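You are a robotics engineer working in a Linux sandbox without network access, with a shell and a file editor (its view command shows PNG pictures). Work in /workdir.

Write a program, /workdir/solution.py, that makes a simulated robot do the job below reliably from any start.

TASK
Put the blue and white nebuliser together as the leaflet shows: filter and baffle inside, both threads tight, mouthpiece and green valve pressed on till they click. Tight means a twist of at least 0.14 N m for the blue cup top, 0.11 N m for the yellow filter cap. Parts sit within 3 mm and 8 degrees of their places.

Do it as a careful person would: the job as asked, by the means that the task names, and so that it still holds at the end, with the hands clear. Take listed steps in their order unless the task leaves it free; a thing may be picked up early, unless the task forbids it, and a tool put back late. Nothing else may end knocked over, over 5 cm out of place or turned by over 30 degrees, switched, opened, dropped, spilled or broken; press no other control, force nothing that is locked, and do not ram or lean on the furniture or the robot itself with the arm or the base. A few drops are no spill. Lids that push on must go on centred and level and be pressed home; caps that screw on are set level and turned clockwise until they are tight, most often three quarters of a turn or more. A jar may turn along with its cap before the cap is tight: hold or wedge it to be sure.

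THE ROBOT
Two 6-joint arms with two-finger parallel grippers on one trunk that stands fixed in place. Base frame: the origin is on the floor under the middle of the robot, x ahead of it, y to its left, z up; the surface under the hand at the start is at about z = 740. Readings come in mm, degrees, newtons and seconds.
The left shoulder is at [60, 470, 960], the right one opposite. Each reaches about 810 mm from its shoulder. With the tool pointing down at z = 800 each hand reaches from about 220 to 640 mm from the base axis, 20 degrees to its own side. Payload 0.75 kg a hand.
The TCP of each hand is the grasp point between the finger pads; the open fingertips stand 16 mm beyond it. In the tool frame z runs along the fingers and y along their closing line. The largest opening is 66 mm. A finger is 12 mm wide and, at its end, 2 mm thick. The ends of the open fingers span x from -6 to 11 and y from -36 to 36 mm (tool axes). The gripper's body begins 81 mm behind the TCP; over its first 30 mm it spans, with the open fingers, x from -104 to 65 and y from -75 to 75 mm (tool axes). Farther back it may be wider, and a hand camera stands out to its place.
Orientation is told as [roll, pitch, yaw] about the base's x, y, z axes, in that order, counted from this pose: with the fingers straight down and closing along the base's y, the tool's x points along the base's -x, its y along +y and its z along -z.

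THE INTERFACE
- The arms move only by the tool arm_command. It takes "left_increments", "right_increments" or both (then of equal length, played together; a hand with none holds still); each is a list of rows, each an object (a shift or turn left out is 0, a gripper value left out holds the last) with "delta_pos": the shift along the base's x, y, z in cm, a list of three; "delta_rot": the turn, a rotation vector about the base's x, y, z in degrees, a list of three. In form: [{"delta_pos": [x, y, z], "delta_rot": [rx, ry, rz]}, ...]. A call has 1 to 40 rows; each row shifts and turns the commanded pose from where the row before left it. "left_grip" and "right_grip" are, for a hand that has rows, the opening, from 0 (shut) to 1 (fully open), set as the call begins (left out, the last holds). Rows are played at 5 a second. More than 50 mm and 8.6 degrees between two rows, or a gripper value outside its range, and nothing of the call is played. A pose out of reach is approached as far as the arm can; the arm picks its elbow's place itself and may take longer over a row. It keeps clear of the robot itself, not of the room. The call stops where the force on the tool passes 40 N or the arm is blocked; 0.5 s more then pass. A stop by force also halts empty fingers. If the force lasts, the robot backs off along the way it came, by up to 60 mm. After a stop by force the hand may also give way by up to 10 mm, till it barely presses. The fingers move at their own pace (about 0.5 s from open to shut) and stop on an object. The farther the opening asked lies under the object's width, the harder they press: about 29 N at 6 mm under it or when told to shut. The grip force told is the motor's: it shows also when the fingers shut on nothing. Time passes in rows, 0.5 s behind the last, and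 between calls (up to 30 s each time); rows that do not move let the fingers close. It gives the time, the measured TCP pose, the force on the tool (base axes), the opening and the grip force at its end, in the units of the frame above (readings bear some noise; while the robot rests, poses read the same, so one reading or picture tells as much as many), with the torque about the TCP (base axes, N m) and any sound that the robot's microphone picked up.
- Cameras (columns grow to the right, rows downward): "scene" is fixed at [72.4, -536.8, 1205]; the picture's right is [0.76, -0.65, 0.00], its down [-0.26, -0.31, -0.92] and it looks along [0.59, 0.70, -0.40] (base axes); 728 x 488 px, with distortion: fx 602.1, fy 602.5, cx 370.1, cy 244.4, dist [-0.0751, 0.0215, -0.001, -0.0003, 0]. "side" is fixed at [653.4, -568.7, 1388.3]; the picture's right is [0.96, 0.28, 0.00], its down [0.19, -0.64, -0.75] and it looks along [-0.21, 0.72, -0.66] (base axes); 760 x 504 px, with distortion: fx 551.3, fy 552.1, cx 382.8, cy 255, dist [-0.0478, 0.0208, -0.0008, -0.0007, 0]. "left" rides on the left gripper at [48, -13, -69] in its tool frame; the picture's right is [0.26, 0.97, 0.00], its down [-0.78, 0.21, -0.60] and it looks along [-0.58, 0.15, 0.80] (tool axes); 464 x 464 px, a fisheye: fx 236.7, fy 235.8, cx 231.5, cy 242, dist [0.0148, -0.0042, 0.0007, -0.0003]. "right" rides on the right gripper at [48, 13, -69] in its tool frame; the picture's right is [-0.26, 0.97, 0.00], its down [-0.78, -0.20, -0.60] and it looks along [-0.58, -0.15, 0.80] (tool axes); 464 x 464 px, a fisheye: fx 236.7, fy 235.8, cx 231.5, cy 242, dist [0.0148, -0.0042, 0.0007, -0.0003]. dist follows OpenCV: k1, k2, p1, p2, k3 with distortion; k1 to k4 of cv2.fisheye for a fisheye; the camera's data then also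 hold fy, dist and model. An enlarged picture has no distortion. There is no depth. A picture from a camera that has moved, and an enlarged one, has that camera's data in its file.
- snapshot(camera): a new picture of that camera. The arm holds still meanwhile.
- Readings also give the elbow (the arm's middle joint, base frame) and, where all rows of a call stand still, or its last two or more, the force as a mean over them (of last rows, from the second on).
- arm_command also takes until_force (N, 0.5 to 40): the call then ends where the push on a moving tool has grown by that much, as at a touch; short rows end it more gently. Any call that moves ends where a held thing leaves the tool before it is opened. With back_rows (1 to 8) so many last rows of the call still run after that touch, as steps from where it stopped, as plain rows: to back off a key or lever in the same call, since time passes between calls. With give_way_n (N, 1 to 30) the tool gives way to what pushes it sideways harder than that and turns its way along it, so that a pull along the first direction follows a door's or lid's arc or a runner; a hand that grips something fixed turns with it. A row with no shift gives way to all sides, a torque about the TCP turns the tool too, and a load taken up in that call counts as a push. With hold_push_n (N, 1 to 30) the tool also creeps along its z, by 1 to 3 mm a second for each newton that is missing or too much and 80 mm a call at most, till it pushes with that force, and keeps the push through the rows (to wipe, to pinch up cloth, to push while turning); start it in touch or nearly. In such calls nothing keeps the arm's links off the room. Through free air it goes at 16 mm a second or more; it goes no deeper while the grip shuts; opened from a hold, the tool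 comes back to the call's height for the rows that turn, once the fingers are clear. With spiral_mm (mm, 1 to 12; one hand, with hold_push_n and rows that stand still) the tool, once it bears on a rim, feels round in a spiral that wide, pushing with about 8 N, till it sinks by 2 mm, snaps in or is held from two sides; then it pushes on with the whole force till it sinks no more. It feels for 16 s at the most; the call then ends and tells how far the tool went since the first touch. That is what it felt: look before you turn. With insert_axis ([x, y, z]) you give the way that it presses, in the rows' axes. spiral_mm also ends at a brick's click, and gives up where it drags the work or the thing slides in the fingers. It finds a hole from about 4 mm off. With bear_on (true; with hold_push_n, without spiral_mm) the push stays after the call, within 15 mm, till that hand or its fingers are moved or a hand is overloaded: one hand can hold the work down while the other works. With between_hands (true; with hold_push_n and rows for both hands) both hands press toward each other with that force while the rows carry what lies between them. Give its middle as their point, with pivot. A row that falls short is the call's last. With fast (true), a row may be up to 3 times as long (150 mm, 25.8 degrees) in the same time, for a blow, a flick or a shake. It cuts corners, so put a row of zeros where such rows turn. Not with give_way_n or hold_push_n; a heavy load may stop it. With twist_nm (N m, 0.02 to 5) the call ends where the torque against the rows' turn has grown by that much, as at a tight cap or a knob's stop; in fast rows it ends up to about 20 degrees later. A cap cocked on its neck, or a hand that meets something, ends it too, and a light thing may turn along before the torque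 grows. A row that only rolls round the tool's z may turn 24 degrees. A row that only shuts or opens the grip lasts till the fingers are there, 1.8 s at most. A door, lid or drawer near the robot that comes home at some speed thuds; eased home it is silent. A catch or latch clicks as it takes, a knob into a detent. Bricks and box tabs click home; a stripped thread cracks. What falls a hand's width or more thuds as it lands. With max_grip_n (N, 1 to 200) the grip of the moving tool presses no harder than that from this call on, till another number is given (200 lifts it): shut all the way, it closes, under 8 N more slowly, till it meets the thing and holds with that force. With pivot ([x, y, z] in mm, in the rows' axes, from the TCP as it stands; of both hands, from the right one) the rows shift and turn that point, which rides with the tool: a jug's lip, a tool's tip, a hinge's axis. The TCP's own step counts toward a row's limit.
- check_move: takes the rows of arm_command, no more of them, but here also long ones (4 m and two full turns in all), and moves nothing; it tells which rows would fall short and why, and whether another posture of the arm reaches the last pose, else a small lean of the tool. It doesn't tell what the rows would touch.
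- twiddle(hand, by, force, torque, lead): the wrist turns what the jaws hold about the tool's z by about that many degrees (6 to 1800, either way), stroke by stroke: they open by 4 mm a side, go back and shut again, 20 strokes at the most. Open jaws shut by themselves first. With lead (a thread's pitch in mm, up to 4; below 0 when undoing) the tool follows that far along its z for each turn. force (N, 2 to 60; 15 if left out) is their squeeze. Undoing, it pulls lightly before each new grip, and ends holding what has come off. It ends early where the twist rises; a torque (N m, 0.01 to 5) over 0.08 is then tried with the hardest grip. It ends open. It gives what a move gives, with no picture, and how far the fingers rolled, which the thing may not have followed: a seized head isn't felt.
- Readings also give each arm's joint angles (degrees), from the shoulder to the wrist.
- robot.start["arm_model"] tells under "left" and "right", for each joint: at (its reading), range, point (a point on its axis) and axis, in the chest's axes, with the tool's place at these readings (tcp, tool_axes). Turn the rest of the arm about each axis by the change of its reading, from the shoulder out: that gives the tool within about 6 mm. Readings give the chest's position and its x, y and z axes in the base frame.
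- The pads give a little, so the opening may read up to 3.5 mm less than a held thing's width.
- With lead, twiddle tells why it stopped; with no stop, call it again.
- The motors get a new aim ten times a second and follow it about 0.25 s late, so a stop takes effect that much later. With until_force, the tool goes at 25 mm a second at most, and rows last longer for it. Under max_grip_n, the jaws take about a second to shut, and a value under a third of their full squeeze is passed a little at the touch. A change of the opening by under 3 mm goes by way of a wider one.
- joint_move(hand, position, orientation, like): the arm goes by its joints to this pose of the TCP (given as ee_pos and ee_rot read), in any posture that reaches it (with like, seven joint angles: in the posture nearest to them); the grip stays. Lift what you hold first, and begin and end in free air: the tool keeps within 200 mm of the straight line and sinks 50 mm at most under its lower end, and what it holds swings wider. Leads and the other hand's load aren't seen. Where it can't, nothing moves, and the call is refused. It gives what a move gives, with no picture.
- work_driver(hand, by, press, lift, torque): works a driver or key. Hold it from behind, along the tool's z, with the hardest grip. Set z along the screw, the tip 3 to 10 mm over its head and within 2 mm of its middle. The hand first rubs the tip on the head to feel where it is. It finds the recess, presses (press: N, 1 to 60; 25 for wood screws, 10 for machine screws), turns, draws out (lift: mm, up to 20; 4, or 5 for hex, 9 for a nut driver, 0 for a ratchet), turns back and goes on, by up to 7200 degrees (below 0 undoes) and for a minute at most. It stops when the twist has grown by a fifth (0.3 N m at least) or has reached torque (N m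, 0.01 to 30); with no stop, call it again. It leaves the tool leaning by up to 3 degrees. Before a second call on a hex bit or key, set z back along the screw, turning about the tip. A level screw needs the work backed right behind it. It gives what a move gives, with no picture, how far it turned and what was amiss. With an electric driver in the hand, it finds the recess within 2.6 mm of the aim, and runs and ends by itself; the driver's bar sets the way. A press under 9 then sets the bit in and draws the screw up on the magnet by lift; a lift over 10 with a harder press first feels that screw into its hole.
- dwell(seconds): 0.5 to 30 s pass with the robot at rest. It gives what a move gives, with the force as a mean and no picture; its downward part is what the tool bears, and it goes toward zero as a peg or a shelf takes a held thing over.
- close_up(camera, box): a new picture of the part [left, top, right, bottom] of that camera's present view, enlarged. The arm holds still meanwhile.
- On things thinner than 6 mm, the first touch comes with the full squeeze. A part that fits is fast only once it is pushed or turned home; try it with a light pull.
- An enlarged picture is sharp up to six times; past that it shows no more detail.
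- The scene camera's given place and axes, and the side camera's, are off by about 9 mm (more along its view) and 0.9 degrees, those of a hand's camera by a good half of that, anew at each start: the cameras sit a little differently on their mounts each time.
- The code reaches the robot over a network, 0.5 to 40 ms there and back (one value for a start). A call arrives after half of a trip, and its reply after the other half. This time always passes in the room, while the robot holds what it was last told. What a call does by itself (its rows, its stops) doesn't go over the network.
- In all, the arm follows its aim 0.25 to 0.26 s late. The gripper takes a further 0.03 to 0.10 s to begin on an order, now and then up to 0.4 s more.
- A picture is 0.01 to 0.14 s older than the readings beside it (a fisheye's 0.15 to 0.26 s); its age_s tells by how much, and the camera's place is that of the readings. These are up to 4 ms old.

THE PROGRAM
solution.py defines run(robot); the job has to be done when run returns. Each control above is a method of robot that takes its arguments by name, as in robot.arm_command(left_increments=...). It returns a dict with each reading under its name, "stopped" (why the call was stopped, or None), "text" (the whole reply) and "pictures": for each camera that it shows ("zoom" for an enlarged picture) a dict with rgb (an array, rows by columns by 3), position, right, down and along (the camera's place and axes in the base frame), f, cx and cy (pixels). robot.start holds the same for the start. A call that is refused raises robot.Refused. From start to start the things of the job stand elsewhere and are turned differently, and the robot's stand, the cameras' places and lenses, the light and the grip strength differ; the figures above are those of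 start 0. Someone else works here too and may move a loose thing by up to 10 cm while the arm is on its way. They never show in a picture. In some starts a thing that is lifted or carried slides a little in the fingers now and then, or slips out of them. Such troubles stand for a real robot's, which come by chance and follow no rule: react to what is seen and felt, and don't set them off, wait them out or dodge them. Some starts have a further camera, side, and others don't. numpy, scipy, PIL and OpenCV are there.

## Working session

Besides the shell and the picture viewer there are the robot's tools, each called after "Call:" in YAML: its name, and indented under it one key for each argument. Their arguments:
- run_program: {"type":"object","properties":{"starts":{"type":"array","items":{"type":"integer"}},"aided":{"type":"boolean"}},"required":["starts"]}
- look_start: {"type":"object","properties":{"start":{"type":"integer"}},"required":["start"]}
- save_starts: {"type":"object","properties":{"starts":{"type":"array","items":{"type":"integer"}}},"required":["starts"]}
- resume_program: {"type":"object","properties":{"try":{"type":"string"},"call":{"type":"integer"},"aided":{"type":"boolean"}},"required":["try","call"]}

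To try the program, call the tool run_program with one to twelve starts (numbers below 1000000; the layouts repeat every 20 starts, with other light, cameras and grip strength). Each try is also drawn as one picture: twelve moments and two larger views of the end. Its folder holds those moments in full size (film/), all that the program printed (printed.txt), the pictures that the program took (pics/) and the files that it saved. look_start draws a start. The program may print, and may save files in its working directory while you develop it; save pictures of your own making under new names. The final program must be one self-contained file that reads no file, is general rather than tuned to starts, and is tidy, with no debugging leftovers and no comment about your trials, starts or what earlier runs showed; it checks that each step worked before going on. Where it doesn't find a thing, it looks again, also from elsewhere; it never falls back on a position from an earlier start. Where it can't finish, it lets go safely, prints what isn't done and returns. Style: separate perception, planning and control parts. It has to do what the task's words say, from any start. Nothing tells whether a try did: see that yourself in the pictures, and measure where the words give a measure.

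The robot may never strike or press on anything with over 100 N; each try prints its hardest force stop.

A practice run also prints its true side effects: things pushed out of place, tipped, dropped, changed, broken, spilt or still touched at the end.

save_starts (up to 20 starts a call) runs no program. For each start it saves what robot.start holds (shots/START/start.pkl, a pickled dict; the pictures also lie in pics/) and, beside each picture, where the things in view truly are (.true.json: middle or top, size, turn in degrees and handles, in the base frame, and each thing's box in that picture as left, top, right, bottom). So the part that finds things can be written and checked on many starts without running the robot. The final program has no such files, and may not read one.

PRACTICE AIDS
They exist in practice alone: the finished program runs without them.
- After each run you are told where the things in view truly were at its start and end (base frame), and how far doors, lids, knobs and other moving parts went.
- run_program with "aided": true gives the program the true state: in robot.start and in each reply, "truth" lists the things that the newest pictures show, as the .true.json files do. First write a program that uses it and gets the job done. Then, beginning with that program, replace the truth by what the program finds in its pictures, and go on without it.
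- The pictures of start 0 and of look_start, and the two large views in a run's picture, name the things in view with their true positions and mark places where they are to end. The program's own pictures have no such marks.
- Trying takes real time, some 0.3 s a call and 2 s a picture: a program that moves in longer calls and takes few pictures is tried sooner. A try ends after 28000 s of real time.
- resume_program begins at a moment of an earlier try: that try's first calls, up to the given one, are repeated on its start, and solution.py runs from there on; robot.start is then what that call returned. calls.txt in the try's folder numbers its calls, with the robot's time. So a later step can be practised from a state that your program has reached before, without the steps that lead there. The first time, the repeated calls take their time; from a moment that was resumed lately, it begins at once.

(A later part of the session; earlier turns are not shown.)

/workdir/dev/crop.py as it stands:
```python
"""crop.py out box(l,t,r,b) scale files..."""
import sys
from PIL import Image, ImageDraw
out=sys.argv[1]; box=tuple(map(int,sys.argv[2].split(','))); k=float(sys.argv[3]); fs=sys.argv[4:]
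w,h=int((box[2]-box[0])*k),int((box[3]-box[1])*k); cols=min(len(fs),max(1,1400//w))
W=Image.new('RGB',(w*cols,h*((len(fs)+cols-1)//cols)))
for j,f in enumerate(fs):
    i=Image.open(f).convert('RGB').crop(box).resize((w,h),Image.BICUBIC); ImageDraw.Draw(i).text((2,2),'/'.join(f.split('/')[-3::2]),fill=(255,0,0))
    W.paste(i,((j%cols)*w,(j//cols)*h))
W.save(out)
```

```bash
cd /workdir; grep -A8 "LOOK.*'valve')" runs/035_start15/log.txt | head -9 | cut -c1-170; n=$(grep -o "LOOK #[0-9]* left ('cup', 'baffle'" runs/035_start15/log.txt | cut -d# -f2 | cut -d' ' -f1); python3 dev/crop.py /tmp/m.jpg 0,0,928,928 0.8 runs/035_start15/ov/$n.jpg; grep -h 'mouthpiece' runs/03[45]*/log.txt | grep '^     [+-]' | grep -v ' in ' | awk '{print $1, $3, $5}' | sort -k3 -n | awk '$2>0.6' | awk '{printf "%s%s ", substr($1,1,1), $3}'
```

```text
LOOK #164 left ('cup', 'baffle', 'top', 'mouthpiece', 'valve') 8.0s err [-1.1 -0.2  0.1  4.6 -1.9 -1.2  0.2  1.7  0.2  0.2  0.  -0.1  0.   0.   0. ]
     +compressor sh 0.16 sc 0.92 [344.2 -20.5 740. ] yaw -82.6  TRUE [341. -16. 740.] yaw -83.0 tilt 0
     +cup        sh 1.00 sc 0.59 [595.8 143.5 743.8] yaw -0.0  TRUE [591. 149. 744.] yaw -92.0 tilt 0
     +baffle     sh 1.00 sc 0.86 [513.1 147.3 743.4] yaw -0.0  TRUE [509. 152. 744.] yaw -92.0 tilt 0
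     +top        sh 1.00 sc 0.82 [516.5 240.1 744.6] yaw -0.0  TRUE [512. 245. 744.] yaw -92.0 tilt 0
     +mouthpiece sh 0.61 sc 0.42 [385.2  41.  744. ] yaw 10.6  TRUE [606.  241.4 744. ] yaw -92.0 tilt 0
     +valve      sh 1.00 sc 0.88 [557.2 193.4 743.7] yaw 0.0  TRUE [552. 199. 744.] yaw -92.0 tilt 0
  #165 315.2 l 11 [588.0, 150.1, 860.9] [4.4, -15.8, -33.2] F [-4.7, 2.5, 0.7] T [0.03, 0.07, 0.01] w 63.0 0.0 {'left_grip': 0.95} 
  #166 316.0 l 1 [588.1, 150.0, 861.0] [4.4, -15.8, -33.2] F [-4.7, 2.7, -0.2] T [0.06, 0.04, 0.0] w 63.0 0.1  
-0.15 -0.16 -0.17 -0.20 -0.23 -0.35 -0.37 -0.40 +0.42 +0.46 +0.50 +0.52 +0.53 +0.54 +0.55 +0.57 +0.57 +0.57 +0.58 +0.58 +0.59 +0.59 +0.60 +0.61 +0.62 +0.62 +0.63 +0.64 +0.65 +0.65 +0.66 +0.67 +0.67 +0.67 +0.68 +0.69 +0.69 +0.69 +0.70 +0.70 +0.70 +0.70 +0.70 +0.71 +0.71 +0.71 +0.71 +0.71 +0.71 +0.71 +0.72 +0.72 +0.72 +0.73 +0.73 +0.73 +0.73 +0.73 +0.73 +0.73 +0.74 +0.74 +0.74 +0.74 +0.75 +0.75 +0.76 +0.76 +0.77 +0.77 +0.78 +0.78 +0.78 +0.78 +0.78 +0.78 +0.79 +0.79 +0.79 +0.79 +0.80 +0.80 +0.80 +0.81 +0.81 +0.82 +0.82 +0.82 +0.83 +0.83 +0.83 +0.83 +0.84 +0.84 +0.84 +0.85 +0.85 +0.86 +0.86 +0.86 +0.86 +0.86 +0.86 +0.86 +0.86 +0.86 +0.86 +0.87 +0.87 +0.87 +0.87 +0.88 +0.88 +0.89 +0.89 +0.89 +0.89 
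```

View /tmp/m.jpg

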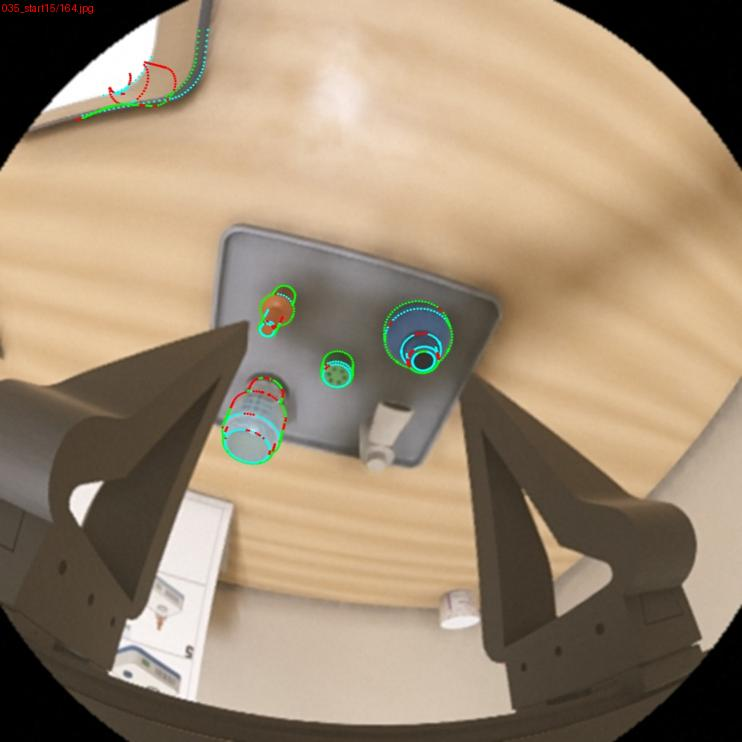

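```bash
cd /workdir; wc -l src/*.py dev/*.py; cat src/a_geometry.py src/b_shapes.py
```

```text
    91 src/a_geometry.py
   234 src/b_shapes.py
   200 src/c_vision.py
   165 src/d_world.py
   269 src/e_control.py
    75 src/f_plan.py
   285 src/g_job.py
    72 dev/bundle.py
    10 dev/crop.py
    36 dev/exp0.py
    25 dev/fing_data.py
    36 dev/fing_fit.py
    15 dev/gview.py
    66 dev/harness.py
    25 dev/joints.py
    41 dev/kin.py
    10 dev/mont.py
  1319 dev/neb.py
    20 dev/rect.py
    55 dev/shapes.py
    13 dev/summ.py
    33 dev/util.py
   216 dev/vis.py
  3311 total
"""Puts the nebuliser together, step by step as its leaflet shows.

The hand cameras do all the seeing. Outlines of the known shapes are fitted to their pictures, which tells
both where the things are and how far the hands really lie from their readings.
Lengths are in mm, angles in degrees, forces in N; poses are 4 x 4 matrices.
"""
from typing import NamedTuple

import cv2
import numpy as np
from scipy.spatial import ConvexHull
from scipy.spatial.transform import Rotation

UP = np.array([0.0, 0.0, 1.0])
TOOL_DOWN = np.diag([-1.0, 1.0, -1.0])
TABLE = 740.0
TRAY_FLOOR = 4.0


class Trouble(Exception):
    """A step did not work out."""


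# ======================================================================================================
# Geometry
# ======================================================================================================

def unit(v):
    return v / (np.linalg.norm(v, axis=-1, keepdims=True) + 1e-12)


def turn(vector):
    """The rotation matrix of a rotation vector."""
    return cv2.Rodrigues(np.radians(np.array(vector, float)))[0]


def turn_vector(matrix):
    return Rotation.from_matrix(matrix).as_rotvec(degrees=True)


def frame(rotation=np.eye(3), origin=(0, 0, 0)):
    pose = np.eye(4)
    pose[:3, :3], pose[:3, 3] = rotation, origin
    return pose


def frame_of_axes(axes, origin):
    u, _, v = np.linalg.svd(np.array(axes, float).T)
    return frame(u @ v, origin)


def shift(x=0.0, y=0.0, z=0.0):
    return frame(origin=(x, y, z))


def upright(origin, yaw=0.0):
    return frame(turn(yaw * UP), origin)


def yaw_of(pose):
    """How far the y axis of a pose is turned about the vertical."""
    return np.degrees(np.arctan2(-pose[0, 1], pose[1, 1]))


def wrapped(angle):
    return (angle + 180) % 360 - 180


def inverse(pose):
    return frame(pose[:3, :3].T, -pose[:3, :3].T @ pose[:3, 3])


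def carry(pose, points):
    return np.asarray(points, float) @ pose[:3, :3].T + pose[:3, 3]


def nudge(change):
    """The pose of a shift and a rotation vector."""
    return frame(turn(change[3:6]), change[:3])


def gap(start, end):
    """Shift and rotation vector from one pose to another, in the axes that both are given in."""
    return np.r_[end[:3, 3] - start[:3, 3], turn_vector(end[:3, :3] @ start[:3, :3].T)]


def between(start, end, share):
    step = share * gap(start, end)
    return frame(turn(step[3:]) @ start[:3, :3], start[:3, 3] + step[:3])


# ======================================================================================================
# Perception: the shapes of things
# ======================================================================================================

# How a thing differs from what lies behind it, as (brighter, redder than blue, greener).
CONTRAST = {'any': (0, 0, 0), 'white': (1, -0.2, 0), 'dark': (-1, 0, 0), 'blue': (0, -1, 0),
            'yellow': (0, 0.7, 0.7), 'orange': (0, 1, -0.3), 'green': (0, 0, 1), 'clear': (0.2, -0.8, 1)}

# The columns of a table of edge points.
POINT, TANGENT, NORMAL, KEY, LENGTH = slice(0, 3), slice(3, 6), slice(6, 9), slice(9, 12), 12


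def contrast(colour):
    return unit(np.array(CONTRAST[colour], float))


def edge_table(points, tangent, normal, key, length):
    edges = np.empty((len(points), 13))
    edges[:, POINT], edges[:, TANGENT], edges[:, NORMAL] = points, tangent, normal
    edges[:, KEY], edges[:, LENGTH] = key, length
    return edges


def perimeter(core, radius):
    """Samples round a rectangle with rounded corners: centre, outward way, straight length and arc."""
    count = int(np.clip(0.9 * radius, 7, 16))
    corners = np.array([(1, 1), (-1, 1), (-1, -1), (1, -1), (1, 1)]) * core
    rows = []
    for quarter, (here, following) in enumerate(zip(corners, corners[1:])):
        for angle in (quarter + (np.arange(count) + 0.5) / count) * np.pi / 2:
            rows.append([*here, 0, np.cos(angle), np.sin(angle), 0, 0, np.pi / 2 / count])
        length, angle = np.linalg.norm(following - here), (quarter + 1) * np.pi / 2
        steps = int(np.ceil(length / 4))
        for step in range(steps):
            centre = here + (step + 0.5) / steps * (following - here)
            rows.append([*centre, 0, np.cos(angle), np.sin(angle), 0, length / steps, 0])
    rows = np.array(rows)
    return rows[:, :3], rows[:, 3:6], rows[:, 6], rows[:, 7]


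class Lathe:
    """A profile of (radius, height, sharpness of the crease) swept round an axis or a rectangular core."""

    def __init__(self, profile, colour, at=(0, 0, 0), core=(0, 0)):
        self.r, self.z, self.crease = np.array(profile, float).T
        self.at, self.core, self.key = np.array(at, float), np.array(core, float), contrast(colour)
        self.normal = unit(np.c_[np.diff(self.z), -np.diff(self.r)])
        self.centre, self.out, self.straight, self.arc = perimeter(self.core, self.r.max())
        self.hulls = [np.r_[self.ring(i), self.ring(i + 1)] for i in np.flatnonzero(self.normal[:, 0] > 0.01)]
        self.bottom = self.z.min() - 0.5
        section = np.zeros((int(10 * np.ptp(self.z)) + 12, int(10 * self.r.max()) + 8), np.uint8)
        corners = np.c_[np.where(self.r > 0, 10 * self.r, -5), 10 * (self.z - self.bottom)]
        cv2.fillPoly(section, [np.round(corners).astype(np.int32)], 1)
        self.section = cv2.erode(section, np.ones((5, 5), np.uint8))

    def ring(self, i):
        return self.at + self.centre + self.r[i] * self.out + self.z[i] * UP

    def contains(self, points):
        points = points - self.at
        beyond = np.maximum(np.abs(points[..., :2]) - self.core, 0)
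        row = np.clip(10 * (points[..., 2] - self.bottom), 0, self.section.shape[0] - 1)
        column = np.minimum(10 * np.hypot(beyond[..., 0], beyond[..., 1]), self.section.shape[1] - 1)
        return self.section[row.astype(int), column.astype(int)] > 0

    def edges(self, eye):
        return [*self.rims(eye - self.at), *self.flanks(eye - self.at)]

    def rims(self, eye):
        reach = ((eye - self.centre) * self.out).sum(1)
        facing = [nr * (reach - self.r[i]) + nz * (eye[2] - self.z[i]) > 0
                  for i, (nr, nz) in enumerate(self.normal)]
        for i in range(1, len(self.r) - 1):
            below, above = self.normal[i - 1], self.normal[i]
            convex = below[0] * above[1] > below[1] * above[0]
            normal = (below + above)[0] * self.out + (below + above)[1] * UP
            length = self.straight + self.r[i] * self.arc
            for chosen, key, weight in (((facing[i - 1] != facing[i]) & convex, self.key, 1),
                                        (facing[i - 1] & facing[i], 0, self.crease[i])):
                if weight and chosen.any():
                    yield edge_table(self.ring(i), np.cross(UP, self.out), normal, key, weight * length)[chosen]

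    def flanks(self, eye):
        for signs in [(1, 1), (1, -1), (-1, 1), (-1, -1)] if self.core.any() else [(0, 0)]:
            axis = np.r_[self.core * signs, 0]
            x, y, height = eye - axis
            for i in np.flatnonzero(self.normal[:, 0] > 0.05):
                nr, nz = self.normal[i]
                cosine = (self.r[i] - nz * (height - self.z[i]) / nr) / (np.hypot(x, y) + 1e-9)
                if abs(cosine) >= 1:
                    continue
                dr, dz = self.r[i + 1] - self.r[i], self.z[i + 1] - self.z[i]
                count = int(np.ceil(np.hypot(dr, dz) / 1.5))
                share = (np.arange(count) + 0.5) / count
                for angle in np.arctan2(y, x) + np.arccos(cosine) * np.array([1, -1]):
                    out = np.array([np.cos(angle), np.sin(angle), 0])
                    if (out[:2] * signs >= 0).all():
                        points = np.outer(self.r[i] + share * dr, out) + np.outer(self.z[i] + share * dz, UP)
                        yield edge_table(self.at + axis + points, unit(dr * out + dz * UP), nr * out + nz * UP,
                                         self.key, np.hypot(dr, dz) / count)


class Border:
    """A closed line where a colour ends: inside it (side 1), outside it (side -1) or, on a wall, below it."""
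    hulls = ()

    def __init__(self, radius, at, colour, side=1, core=(0, 0), wall=False):
        centre, out, straight, arc = perimeter(np.array(core, float), radius)
        self.facing = out if wall else UP
        self.table = edge_table(centre + radius * out + at, np.cross(UP, out), UP if wall else side * out,
                                contrast(colour), straight + radius * arc)

    def contains(self, points):
        return False

    def edges(self, eye):
        return [self.table[(unit(eye - self.table[:, POINT]) * self.facing).sum(1) > 0.2]]


class Block:
    """The convex hull of some corners; keep picks the points of its outline that are real edges."""

    def __init__(self, corners, colour, keep=None):
        self.corners, self.key, self.keep = np.array(corners, float), contrast(colour), keep
        hull = ConvexHull(self.corners)
        self.planes = hull.equations
        self.sides = [(*(set(hull.simplices[f]) & set(hull.simplices[g])), f, g)
                      for f, neighbours in enumerate(hull.neighbors) for g in neighbours if f < g]
        self.hulls = [np.concatenate([np.linspace(*self.corners[[a, b]], 5) for a, b, _, _ in self.sides])]

    def contains(self, points):
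        return (points @ self.planes[:, :3].T + self.planes[:, 3]).max(-1) < -0.25

    def edges(self, eye):
        facing = self.planes[:, :3] @ eye + self.planes[:, 3] > 0
        tables = []
        for a, b, f, g in self.sides:
            if facing[f] != facing[g]:
                along = self.corners[b] - self.corners[a]
                count = int(np.ceil(np.linalg.norm(along)))
                points = self.corners[a] + np.outer((np.arange(count) + 0.5) / count, along)
                table = edge_table(points, unit(along), self.planes[f, :3] + self.planes[g, :3], self.key,
                                   np.linalg.norm(along) / count)
                tables.append(table[self.keep(points)] if self.keep else table)
        return tables


class Shape:
    """Pieces that make up one rigid thing, with the origin in the middle of its foot."""

    def __init__(self, *pieces):
        self.pieces = pieces
        self.hulls = [hull for piece in pieces for hull in piece.hulls]
        size = np.linalg.norm(np.ptp(np.concatenate(self.hulls), axis=0)) if self.hulls else 1.0
        self.depths = 0.6 * 1.15 ** np.arange(np.log(size / 0.6) / np.log(1.15))

    def hit(self, origins, ways, pieces):
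        points = origins[:, None] + ways[:, None] * self.depths[:, None]
        inside = np.zeros(points.shape[:2], bool)
        for piece in pieces:
            inside |= piece.contains(points)
        return inside.any(1)

    def edges(self, eye):
        """The edges that show from eye. One with the thing itself behind it has no known contrast."""
        tables = [np.zeros((0, 13))]
        for piece in self.pieces:
            edges = np.concatenate([tables[0], *piece.edges(eye)])
            edges = edges[~self.hit(edges[:, POINT], unit(eye - edges[:, POINT]), self.pieces)]
            sight = unit(edges[:, POINT] - eye)
            edges[:, NORMAL] = unit(edges[:, NORMAL] - sight * (edges[:, NORMAL] * sight).sum(1, keepdims=True))
            alike = [other for other in self.pieces if other.hulls and piece.hulls and (other.key == piece.key).all()]
            inner = self.hit(edges[:, POINT] + 0.4 * edges[:, NORMAL], sight, alike) & edges[:, KEY].any(1)
            edges[inner, KEY] = 0
            edges[inner, LENGTH] *= 0.5
            tables.append(edges)
        return np.concatenate(tables)


def spout_pieces():
    sections = [(-8, 23, 10, 9), (-22, 24, 10.3, 8), (-39, 26.5, 12.6, 6), (-47, 27.5, 12.5, 5)]
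    angle = np.linspace(0, 2 * np.pi, 16, endpoint=False)
    ovals = [np.c_[wide * np.cos(angle), np.full(16, y), z + high * np.sin(angle)] for y, z, wide, high in sections]
    joins = [y for y, *_ in sections[:-1]]
    return [Block(np.r_[a, b], 'white', lambda points: abs(points[:, 1:2] - joins).min(1) > 0.1)
            for a, b in zip(ovals, ovals[1:])]


def finger_shape(side):
    """A finger in the tool's axes, with its tip on the plane y = 0."""
    tip = [(9.5, 0, 15), (-0.5, 0, 15), (9.35, 1.8, 15), (0.2, 1.8, 15),
           (19.5, 5.5, -41), (-20.7, 5.5, -41), (20.2, 26.5, -41), (1.5, 21, -41)]
    knuckle = [(x, y, z) for z, xs, ys in ((-38, (-21, 21), (6, 28)), (-52, (-26, 30), (7, 45)),
                                           (-70, (-26, 31), (7, 45))) for x in xs for y in ys]
    return Shape(Block(np.array(tip) * (1, side, 1), 'dark', lambda points: points[:, 2] > -25),
                 Block(np.array(knuckle) * (1, side, 1), 'dark', lambda points: np.zeros(len(points), bool)))


# The compressor's axes: x runs to the filter's end, y from the button's side to the back.
DECK = 62.0
HALF_DEPTH = 57.5
SOCKET_AT = np.array([50.0, 8.0, 0.0])
HOLDER_AT = np.array([-38.0, 8.0, 0.0])
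SOCKET = [(8.7, 62, 0), (11.9, 62, 0), (11.9, 71.7, 0), (10.7, 73, 0), (8.7, 73, 1), (8.7, 62, 0)]
HOUSING = [(0, 0, 0), (22.2, 0, 0), (23.4, 0.8, 0), (23.4, 13, 0), (23, 13.1, 0), (23, 60.2, 1), (21.8, 62, 0),
           (0, 62, 0)]
PROFILES = {
    'filter': ('white', [(0, 0, 0), (6.9, 0, 0), (8, 1.1, 0), (8, 22.8, 0.5), (6.9, 24, 0), (0, 24, 0)]),
    'cap': ('yellow', [(0, 23, 0), (13, 23, 0), (13, 0, 0), (15.2, 0, 0), (15.9, 0.7, 0), (15.9, 23.7, 0.5),
                       (14.1, 27, 0.5), (0, 27, 0)]),
    'cup': ('clear', [(0, 0, 0), (12.5, 0, 0), (13.4, 1, 0), (13.4, 19, 0), (20.4, 27.5, 0), (20.4, 51.8, 0.5),
                      (17.4, 51.8, 0), (17.2, 61.1, 0), (16.4, 62, 0), (15.5, 62, 0.5), (15.5, 27, 0), (0, 27, 0)]),
    'baffle': ('orange', [(0, 0, 0), (7.3, 0, 0), (7.3, 19.6, 0), (10.4, 22.1, 0), (10.4, 23.9, 0), (4.9, 28, 0),
                          (4.9, 48.7, 0.3), (4, 50, 0.3), (0, 50, 0)]),
    'top': ('blue', [(6.8, 26, 0), (18, 11, 0), (18, 0, 0), (21.4, 0, 0), (22.4, 0.8, 0), (22.4, 12.8, 0.3),
                     (20.5, 17.3, 0), (17.2, 20.5, 0), (12.4, 24.3, 0), (12.5, 28, 0.5), (9.4, 28, 0),
                     (9.4, 38.8, 0.3), (8.4, 40, 0), (6.8, 40, 1), (6.8, 26, 0)]),
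    'mouthpiece': ('white', [(0, 0, 0), (12.3, 0, 0), (13, 0.6, 0), (13, 33.5, 0.5), (7, 34, 0), (7, 41.8, 0.3),
                             (5.9, 43, 0), (0, 43, 0)]),
    'valve': ('green', [(0, 0, 0), (10.4, 0, 0), (10.9, 0.5, 0), (10.9, 14.4, 0.5), (9.5, 16, 0.5), (0, 16, 0)]),
}

# Every thing has a round piece, by which it is sought.
ROUND = {name: Shape(Lathe(profile, colour)) for name, (colour, profile) in PROFILES.items()}
SHAPES = dict(ROUND)
SHAPES['mouthpiece'] = Shape(*ROUND['mouthpiece'].pieces, *spout_pieces())
SHAPES['compressor'] = Shape(Lathe(HOUSING, 'any', core=(62, 34.5)), Lathe(SOCKET, 'blue', SOCKET_AT),
                             Border(18.3, HOLDER_AT + DECK * UP, 'blue'),
                             Border(15.6, HOLDER_AT + DECK * UP, 'blue', side=-1),
                             Border(23.4, 13.1 * UP, 'blue', core=(62, 34.5), wall=True))
ROUND['compressor'] = Shape(Lathe(SOCKET, 'blue'))
FINGERS = {side: finger_shape(side) for side in (1, -1)}
```

```bash
cd /workdir; cat src/c_vision.py src/d_world.py
```

```text
# ======================================================================================================
# Perception: outlines in pictures
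# ======================================================================================================

class View:
    """A fisheye picture from a hand camera."""

    def __init__(self, picture):
        self.rgb = picture['rgb']
        self.height, self.width = self.rgb.shape[:2]
        self.focal = np.array([picture['f'], picture['fy']])
        self.centre = np.array([picture['cx'], picture['cy']])
        self.distortion = picture['dist']
        self.per_degree = np.radians(picture['f'])
        red, green, blue = cv2.split(np.log(cv2.GaussianBlur(self.rgb.astype(np.float32), (0, 0), 0.7) + 12))
        self.tone = cv2.merge([(red + green + blue) / 3, red - blue, green - (red + blue) / 2])
        rows, columns = np.mgrid[:self.height, :self.width]
        self.free = np.zeros((self.height, self.width), bool)
        self.free[3:-3, 3:-3] = (np.hypot(columns - self.centre[0], rows - self.centre[1])
                                 < 1.05 * self.focal[0])[3:-3, 3:-3]

    def project(self, points):
        radius = np.hypot(points[..., 0], points[..., 1]) + 1e-9
        angle = np.arctan2(radius, points[..., 2])
        square, (k1, k2, k3, k4) = angle * angle, self.distortion
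        scale = angle * (1 + square * (k1 + square * (k2 + square * (k3 + square * k4)))) / radius
        return points[..., :2] * scale[..., None] * self.focal + self.centre

    def sample(self, pixels):
        return cv2.remap(self.tone, pixels.astype(np.float32), None, cv2.INTER_LINEAR,
                         borderMode=cv2.BORDER_REPLICATE)

    def within(self, pixels, mask):
        whole = np.clip(np.round(pixels), 0, (self.width - 1, self.height - 1)).astype(int)
        return mask[whole[..., 1], whole[..., 0]]

    def cover(self, shape, pose, margin=2):
        """The pixels that a shape at this pose in the camera's frame hides."""
        mask = np.zeros((self.height, self.width), np.uint8)
        for hull in shape.hulls:
            points = carry(pose, hull)
            points = points[points[:, 2] > 3]
            if len(points) > 2:
                cv2.fillConvexPoly(mask, cv2.convexHull(np.round(self.project(points)).astype(np.int32)), 1)
        return cv2.dilate(mask, cv2.getStructuringElement(cv2.MORPH_ELLIPSE, (2 * margin + 1,) * 2)) > 0


class Outline:
    """The edges of one shape, matched against the edges in one view."""

    def __init__(self, view, shape, mask, farthest=30, above=-np.inf, shaded=False):
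        self.view, self.shape, self.mask, self.farthest = view, shape, mask, farthest
        self.above, self.shaded = above, shaded
        self.shown = self.score = 0.0

    def lay(self, pose):
        """Lays the shape into the picture, at a pose in the camera's frame."""
        edges = self.shape.edges(inverse(pose)[:3, 3])
        edges = edges[edges[:, POINT][:, 2] > self.above]
        if self.shaded:
            edges[(edges[:, KEY] == contrast('white')).all(1), KEY] = 0
        pixels = self.view.project(carry(pose, edges[:, POINT]))
        whole = edges[:, LENGTH].sum()
        shown = self.view.within(pixels, self.mask)
        self.edges, self.pixels = edges[shown], pixels[shown]
        self.shown = self.edges[:, LENGTH].sum() / (whole + 1e-9)
        points = self.edges[:, POINT]
        slope = np.stack([self.view.project(carry(pose, points + step)) - self.pixels
                          for step in 0.01 * np.eye(3)], -1) / 0.01
        along = np.einsum('nij,nj->ni', slope, self.edges[:, TANGENT])
        across = unit(along[:, ::-1] * (1, -1))
        outward = np.einsum('ni,nij,nj->n', across, slope, self.edges[:, NORMAL])
        self.across = across * np.where(outward < 0, -1, 1)[:, None]
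        self.length = self.edges[:, LENGTH] * np.linalg.norm(along, axis=1)
        pull = np.einsum('ni,nij->nj', self.across, slope)
        self.jacobian = np.c_[pull, np.radians(np.cross(points, pull))]

    def search(self, reach):
        """Finds the likeliest edges of the picture, up to reach pixels across each edge point."""
        self.found = self.strength = np.zeros((len(self.edges), 1))
        if not len(self.edges):
            return
        steps = np.arange(-np.ceil(reach) - 4, np.ceil(reach) + 5)
        line = self.pixels[:, None] + self.across[:, None] * steps[:, None]
        aside = 1.5 * (self.across[:, ::-1] * (-1, 1))[:, None]
        left, middle, right = (self.view.sample(line + k * aside) for k in (-1, 0, 1))
        tone = (left + middle + right) / 3
        change = tone[:, :-2] - tone[:, 2:]
        size, keys = np.linalg.norm(change * (1, 1, 1.5), axis=2), self.edges[:, KEY]
        size = np.where(keys.any(1)[:, None], np.minimum(size, 2 * (change * keys[:, None]).sum(2)), size)
        before, here, after = size[:, :-2], size[:, 1:-1], size[:, 2:]
        peak = (here > before) & (here >= after) & self.view.within(line[:, 2:-2], self.mask)
        slant = np.linalg.norm((left - right)[:, 2:-2], axis=2)
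        strength = peak * np.maximum(here - 0.8 * slant - 0.012, 0)
        place = steps[2:-2] + np.clip(0.5 * (before - after) / np.minimum(before - 2 * here + after, -1e-6), -0.5, 0.5)
        best = np.argsort(-strength, axis=1)[:, :5]
        strength, self.found = np.take_along_axis(strength, best, 1), np.take_along_axis(place, best, 1)
        self.strength = strength / (strength + 0.06)

    def match(self, pose, blur):
        """The normal equations that draw the pose onto the found edges within about blur pixels."""
        moved = (self.across * (self.view.project(carry(pose, self.edges[:, POINT])) - self.pixels)).sum(1)
        miss = self.found - moved[:, None]
        likely = self.strength ** 2 * np.exp(-0.5 * (miss / blur) ** 2)
        total = likely.sum(1)
        self.trust = total / (total + 0.04)
        self.score = self.trust @ self.length / (self.length.sum() + 1e-9)
        weighted = self.jacobian.T * self.trust * self.length / (25 * blur ** 2)
        return weighted @ self.jacobian, weighted @ ((likely * miss).sum(1) / (total + 1e-12))


def align(outlines, place, mean, covariance):
    """Updates a Gaussian estimate so that the outlines, at the poses place(estimate), meet the picture."""
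    estimate, posterior = mean.copy(), covariance
    poses = place(mean)
    links = np.zeros((len(outlines), 6, len(mean)))
    for k in np.flatnonzero(np.diag(covariance)):
        for link, pose, other in zip(links, poses, place(mean + 0.01 * (np.arange(len(mean)) == k))):
            if not np.array_equal(pose, other):
                link[:, k] = gap(np.eye(4), inverse(pose) @ other) / 0.01
    reaches = []
    for outline, link, pose in zip(outlines, links, poses):
        outline.lay(pose)
        doubt = ((outline.jacobian @ link @ covariance @ link.T) * outline.jacobian).sum(1)
        reaches.append(np.clip(2.5 * np.sqrt(doubt.max(initial=0)), 3, outline.farthest))
    stages = 2 + int(np.log(max(reaches, default=3) / 2) / np.log(2.2))
    for stage in range(stages):
        narrowed = [min(reach, 2 * 2.2 ** (stages - 1 - stage)) for reach in reaches]
        for outline, pose, reach in zip(outlines, place(estimate), narrowed):
            outline.lay(pose)
            outline.search(reach)
        for share in (0.5, 0.42, 0.35, 0.3, 0.25, 0.2):
            information, pull = np.zeros_like(covariance), np.zeros_like(mean)
            for outline, link, pose, reach in zip(outlines, links, place(estimate), narrowed):
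                matrix, vector = outline.match(pose, max(share * reach, 0.6))
                information += link.T @ matrix @ link
                pull += link.T @ vector
            posterior = np.linalg.solve(np.eye(len(mean)) + covariance @ information, covariance)
            estimate += 1.3 * (mean + posterior @ (pull + information @ (estimate - mean)) - estimate)
    for outline, pose in zip(outlines, place(estimate)):
        outline.match(pose, 0.8)
    return estimate, (posterior + posterior.T) / 2


def edge_contrast(view, mask, edges, to_camera, offsets):
    """For each offset of the edges, how much of them shows the contrast that they should have."""
    edges = edges[edges[:, KEY].any(1)]
    edges = edges[::len(edges) // 60 + 1]
    if not len(edges):
        return np.zeros(len(offsets))
    points = offsets[:, None] + edges[:, POINT]
    inner, outer = (view.project(carry(to_camera, points + way * edges[:, NORMAL])) for way in (-2.2, 2.2))
    change = ((view.sample(inner) - view.sample(outer)) * edges[:, KEY]).sum(2)
    weight = (view.within(inner, mask) & view.within(outer, mask)) * edges[:, LENGTH]
    return (weight * change / (abs(change) + 0.15)).sum(1) / (weight.sum(1) + 0.3 * edges[:, LENGTH].sum())


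def scan(view, mask, camera, shape, centre, radius, count=3):
    """The likeliest places of a round, upright shape, level with centre and within radius of it."""
    cell, grid = 48.0, np.arange(-22.5, 24, 3)
    offsets = np.array([(x, y, 0) for x in grid for y in grid])
    spread = cell * np.arange(-np.round(radius / cell), np.round(radius / cell) + 1)
    places, scores = [np.zeros((0, 3))], [np.zeros(0)]
    for middle in (centre + (x, y, 0) for x in spread for y in spread if np.hypot(x, y) < radius + cell / 2):
        seen_at = carry(inverse(camera), middle)
        if seen_at[2] > 0.4 * np.linalg.norm(seen_at):
            places.append(middle + offsets)
            scores.append(edge_contrast(view, mask, shape.edges(camera[:3, 3] - middle), inverse(camera), places[-1]))
    places, scores, best = np.concatenate(places), np.concatenate(scores), []
    while len(best) < count and scores.max(initial=0) > max(0.08, 0.5 * best[0][0] if best else 0):
        best.append((scores.max(), places[scores.argmax()]))
        scores = scores * (np.linalg.norm(places - best[-1][1], axis=1) > 15)
    return [place for _, place in best]


def sweep(view, mask, camera, shape, pivot, anchor):
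    """The likeliest upright pose of a shape whose point anchor lies at pivot."""
    def merit(pose):
        outline = Outline(view, shape, mask)
        outline.lay(inverse(camera) @ pose)
        outline.search(5)
        outline.match(inverse(camera) @ pose, 3)
        return outline.score * np.sqrt(outline.shown)

    return max((upright(pivot, yaw) @ frame(origin=-anchor) for yaw in range(0, 360, 8)), key=merit)


def finger_poses(opening):
    return [(FINGERS[side], shift(y=side * opening / 2)) for side in (1, -1)]


def fit_mount(views, told):
    """Where a camera really sits on its hand, from (view, opening) pairs that show the fingers."""
    fingers = [(view, *finger) for view, opening in views for finger in finger_poses(opening)]
    outlines = [Outline(view, shape, view.free) for view, shape, _ in fingers]
    change, _ = align(outlines, lambda x: [inverse(told @ nudge(x)) @ pose for *_, pose in fingers],
                      np.zeros(6), np.diag(np.square([4, 4, 6, 0.4, 0.4, 0.4])))
    return told @ nudge(change), min(outline.score for outline in outlines)


# ======================================================================================================
# Perception: where the hands and the things are
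# ======================================================================================================

# Standard deviations. An arm: six joint offsets, a shift of its base, and what is left at one posture.
ARM_DOUBT = (1.0, 0.7, 0.7, 2.5, 2.5, 2.5, 3, 3, 3, 0, 0, 0, 0, 0, 0)
ARM_DRIFT = (0.02, 0.02, 0.02, 0.05, 0.05, 0.05, 0.15, 0.15, 0.15, 0.5, 0.5, 0.5, 0.15, 0.15, 0.15)
THING_DRIFT = (0.3, 0.3, 0, 0, 0, 0.15)
SUNK = {'filter': 15, 'cup': 24, 'baffle': 38}   # what lies lower than this is hidden once the part is mounted
GOOD_SCORE = {'compressor': 0.6, 'cup': 0.3, 'mouthpiece': 0.4, 'filter': 0.45}


class World:
    """One Gaussian estimate of the errors of both arms and the poses of all things.

    A thing stands on its own (parent None), is mounted on another thing, or is held by an arm.
    """

    def __init__(self, sides):
        self.slots, size = {}, 0
        for name in (*sides, *SHAPES):
            self.slots[name] = slice(size, size + (len(ARM_DOUBT) if name in sides else 6))
            size = self.slots[name].stop
        self.mean, self.covariance = np.zeros(size), np.zeros((size, size))
        self.parent, self.base = {}, {}
        for side in sides:
            self.loosen(side, ARM_DOUBT)

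    def loosen(self, name, doubt):
        self.covariance[self.slots[name], self.slots[name]] += np.diag(np.square(doubt))

    def clear(self, slots):
        self.mean[slots] = self.covariance[slots] = self.covariance[:, slots] = 0

    def put(self, name, pose, doubt, parent=None):
        self.parent[name] = parent
        self.base[name] = inverse(self.pose(parent)) @ pose
        self.clear(self.slots[name])
        self.loosen(name, doubt)

    def stand(self, name, pose):
        """Notes that a thing stands upright somewhere about pose, on the table or in a tray."""
        floor, doubt = (TABLE, 0) if name == 'compressor' else (TABLE + TRAY_FLOOR, 1.5)
        self.put(name, upright((*pose[:2, 3], floor), yaw_of(pose)), (40, 40, doubt, 0, 0, 15))

    def forget(self, name):
        self.parent.pop(name, None)
        self.clear(self.slots[name])

    def hand(self, arm, joints, estimate=None):
        """The true pose of the tool at these joint readings."""
        error = (self.mean if estimate is None else estimate)[self.slots[arm.side]]
        return shift(*error[6:9]) @ arm.chain.pose(joints + error[:6]) @ nudge(error[9:])

    def joints(self, arm, pose, near):
        """The joint readings at which the tool truly has this pose."""
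        error = self.mean[self.slots[arm.side]]
        return arm.chain.solve(shift(*-error[6:9]) @ pose @ inverse(nudge(error[9:])), near + error[:6]) - error[:6]

    def pose(self, thing, estimate=None):
        if thing is None:
            return np.eye(4)
        if isinstance(thing, Arm):
            return self.hand(thing, thing.joints, estimate)
        change = (self.mean if estimate is None else estimate)[self.slots[thing]]
        return self.pose(self.parent[thing], estimate) @ self.base[thing] @ nudge(change)

    def root(self, name):
        while isinstance(self.parent[name], str):
            name = self.parent[name]
        return name

    def family(self, name):
        return [other for other in self.parent if self.root(other) == name]


class Sight:
    """What one picture from a hand camera tells about the world."""

    def __init__(self, world, arm, view):
        self.world, self.arm, self.view = world, arm, view
        self.free = view.free.copy()
        for shape, pose in finger_poses(arm.opening):
            self.free &= ~view.cover(shape, inverse(arm.mount) @ pose, 3)
        self.outlines = {}
        slots = world.slots[arm.side]
        world.clear(slice(slots.stop - 6, slots.stop))
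        world.loosen(arm.side, ARM_DRIFT)
        for name, parent in world.parent.items():
            if parent is None:
                world.loosen(name, THING_DRIFT)

    def camera(self, estimate=None):
        return self.world.pose(self.arm, estimate) @ self.arm.mount

    def unhidden(self, name):
        """The pixels in which a thing can show: those that no finger and no thing in front of it covers."""
        world, mask, camera = self.world, self.free.copy(), self.camera()

        def rank(thing):
            root = world.root(thing)
            level = world.pose(thing)[2, 3] if root != thing else 0
            return world.parent[root] is self.arm, -np.linalg.norm(gap(camera, world.pose(root))[:2]), level

        for other in world.parent:
            if other != name and rank(other) > rank(name):
                mask &= ~self.view.cover(SHAPES[other], inverse(camera) @ world.pose(other))
        return mask

    def trial(self, names, farthest=30):
        """Fits these things without taking the result over."""
        world = self.world
        outlines = {name: Outline(self.view, SHAPES[name], self.unhidden(name), farthest,
                                  SUNK.get(name, -1) if isinstance(world.parent[name], str) else -np.inf,
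                                  shaded=world.parent[name] is not None)
                    for name in names}

        def place(estimate):
            to_camera = inverse(self.camera(estimate))
            return [to_camera @ world.pose(name, estimate) for name in names]

        return outlines, *align(list(outlines.values()), place, world.mean, world.covariance)

    @staticmethod
    def good(name, outline):
        return outline.shown > 0.15 and outline.score > GOOD_SCORE.get(name, 0.55)

    def fit(self, names, farthest=30):
        """Takes over the fit of those things that show where they are expected; returns their names."""
        names = [name for name in names if name in self.world.parent]
        while names:
            outlines, mean, covariance = self.trial(names, farthest)
            self.outlines.update(outlines)
            kept = [name for name in names if self.good(name, outlines[name])]
            if kept == names:
                self.world.mean, self.world.covariance = mean, covariance
                break
            names = kept
        return names

    def seek(self, name, centre, radius):
        """Looks for a loose thing anywhere within radius of centre; tells whether it is there."""
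        world, camera = self.world, self.camera()
        before = world.mean.copy(), world.covariance.copy(), dict(world.parent), dict(world.base)
        anchor = SOCKET_AT if name == 'compressor' else np.zeros(3)
        shape, floor = ROUND[name], TABLE if name == 'compressor' else TABLE + TRAY_FLOOR
        if name == 'compressor' and world.parent.get('cap') == name:
            shape, anchor = ROUND['cap'], (inverse(world.pose(name)) @ world.pose('cap'))[:3, 3]
        best, best_merit = None, 0
        for place in scan(self.view, self.free, camera, shape, np.r_[centre[:2], floor + anchor[2]], radius):
            pose = upright(place)
            if SHAPES[name] is not ROUND[name]:
                pose = sweep(self.view, self.free, camera, SHAPES[name], place, anchor)
            world.stand(name, pose)
            outline = self.trial([name], 8)[0][name]
            merit = outline.score * np.sqrt(outline.shown)
            if self.good(name, outline) and outline.shown > 0.4 and merit > best_merit:
                best, best_merit = pose, merit
        world.mean, world.covariance, world.parent, world.base = before
        if best is None:
            return False
        world.stand(name, best)
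        return bool(self.fit([name], 8))
```

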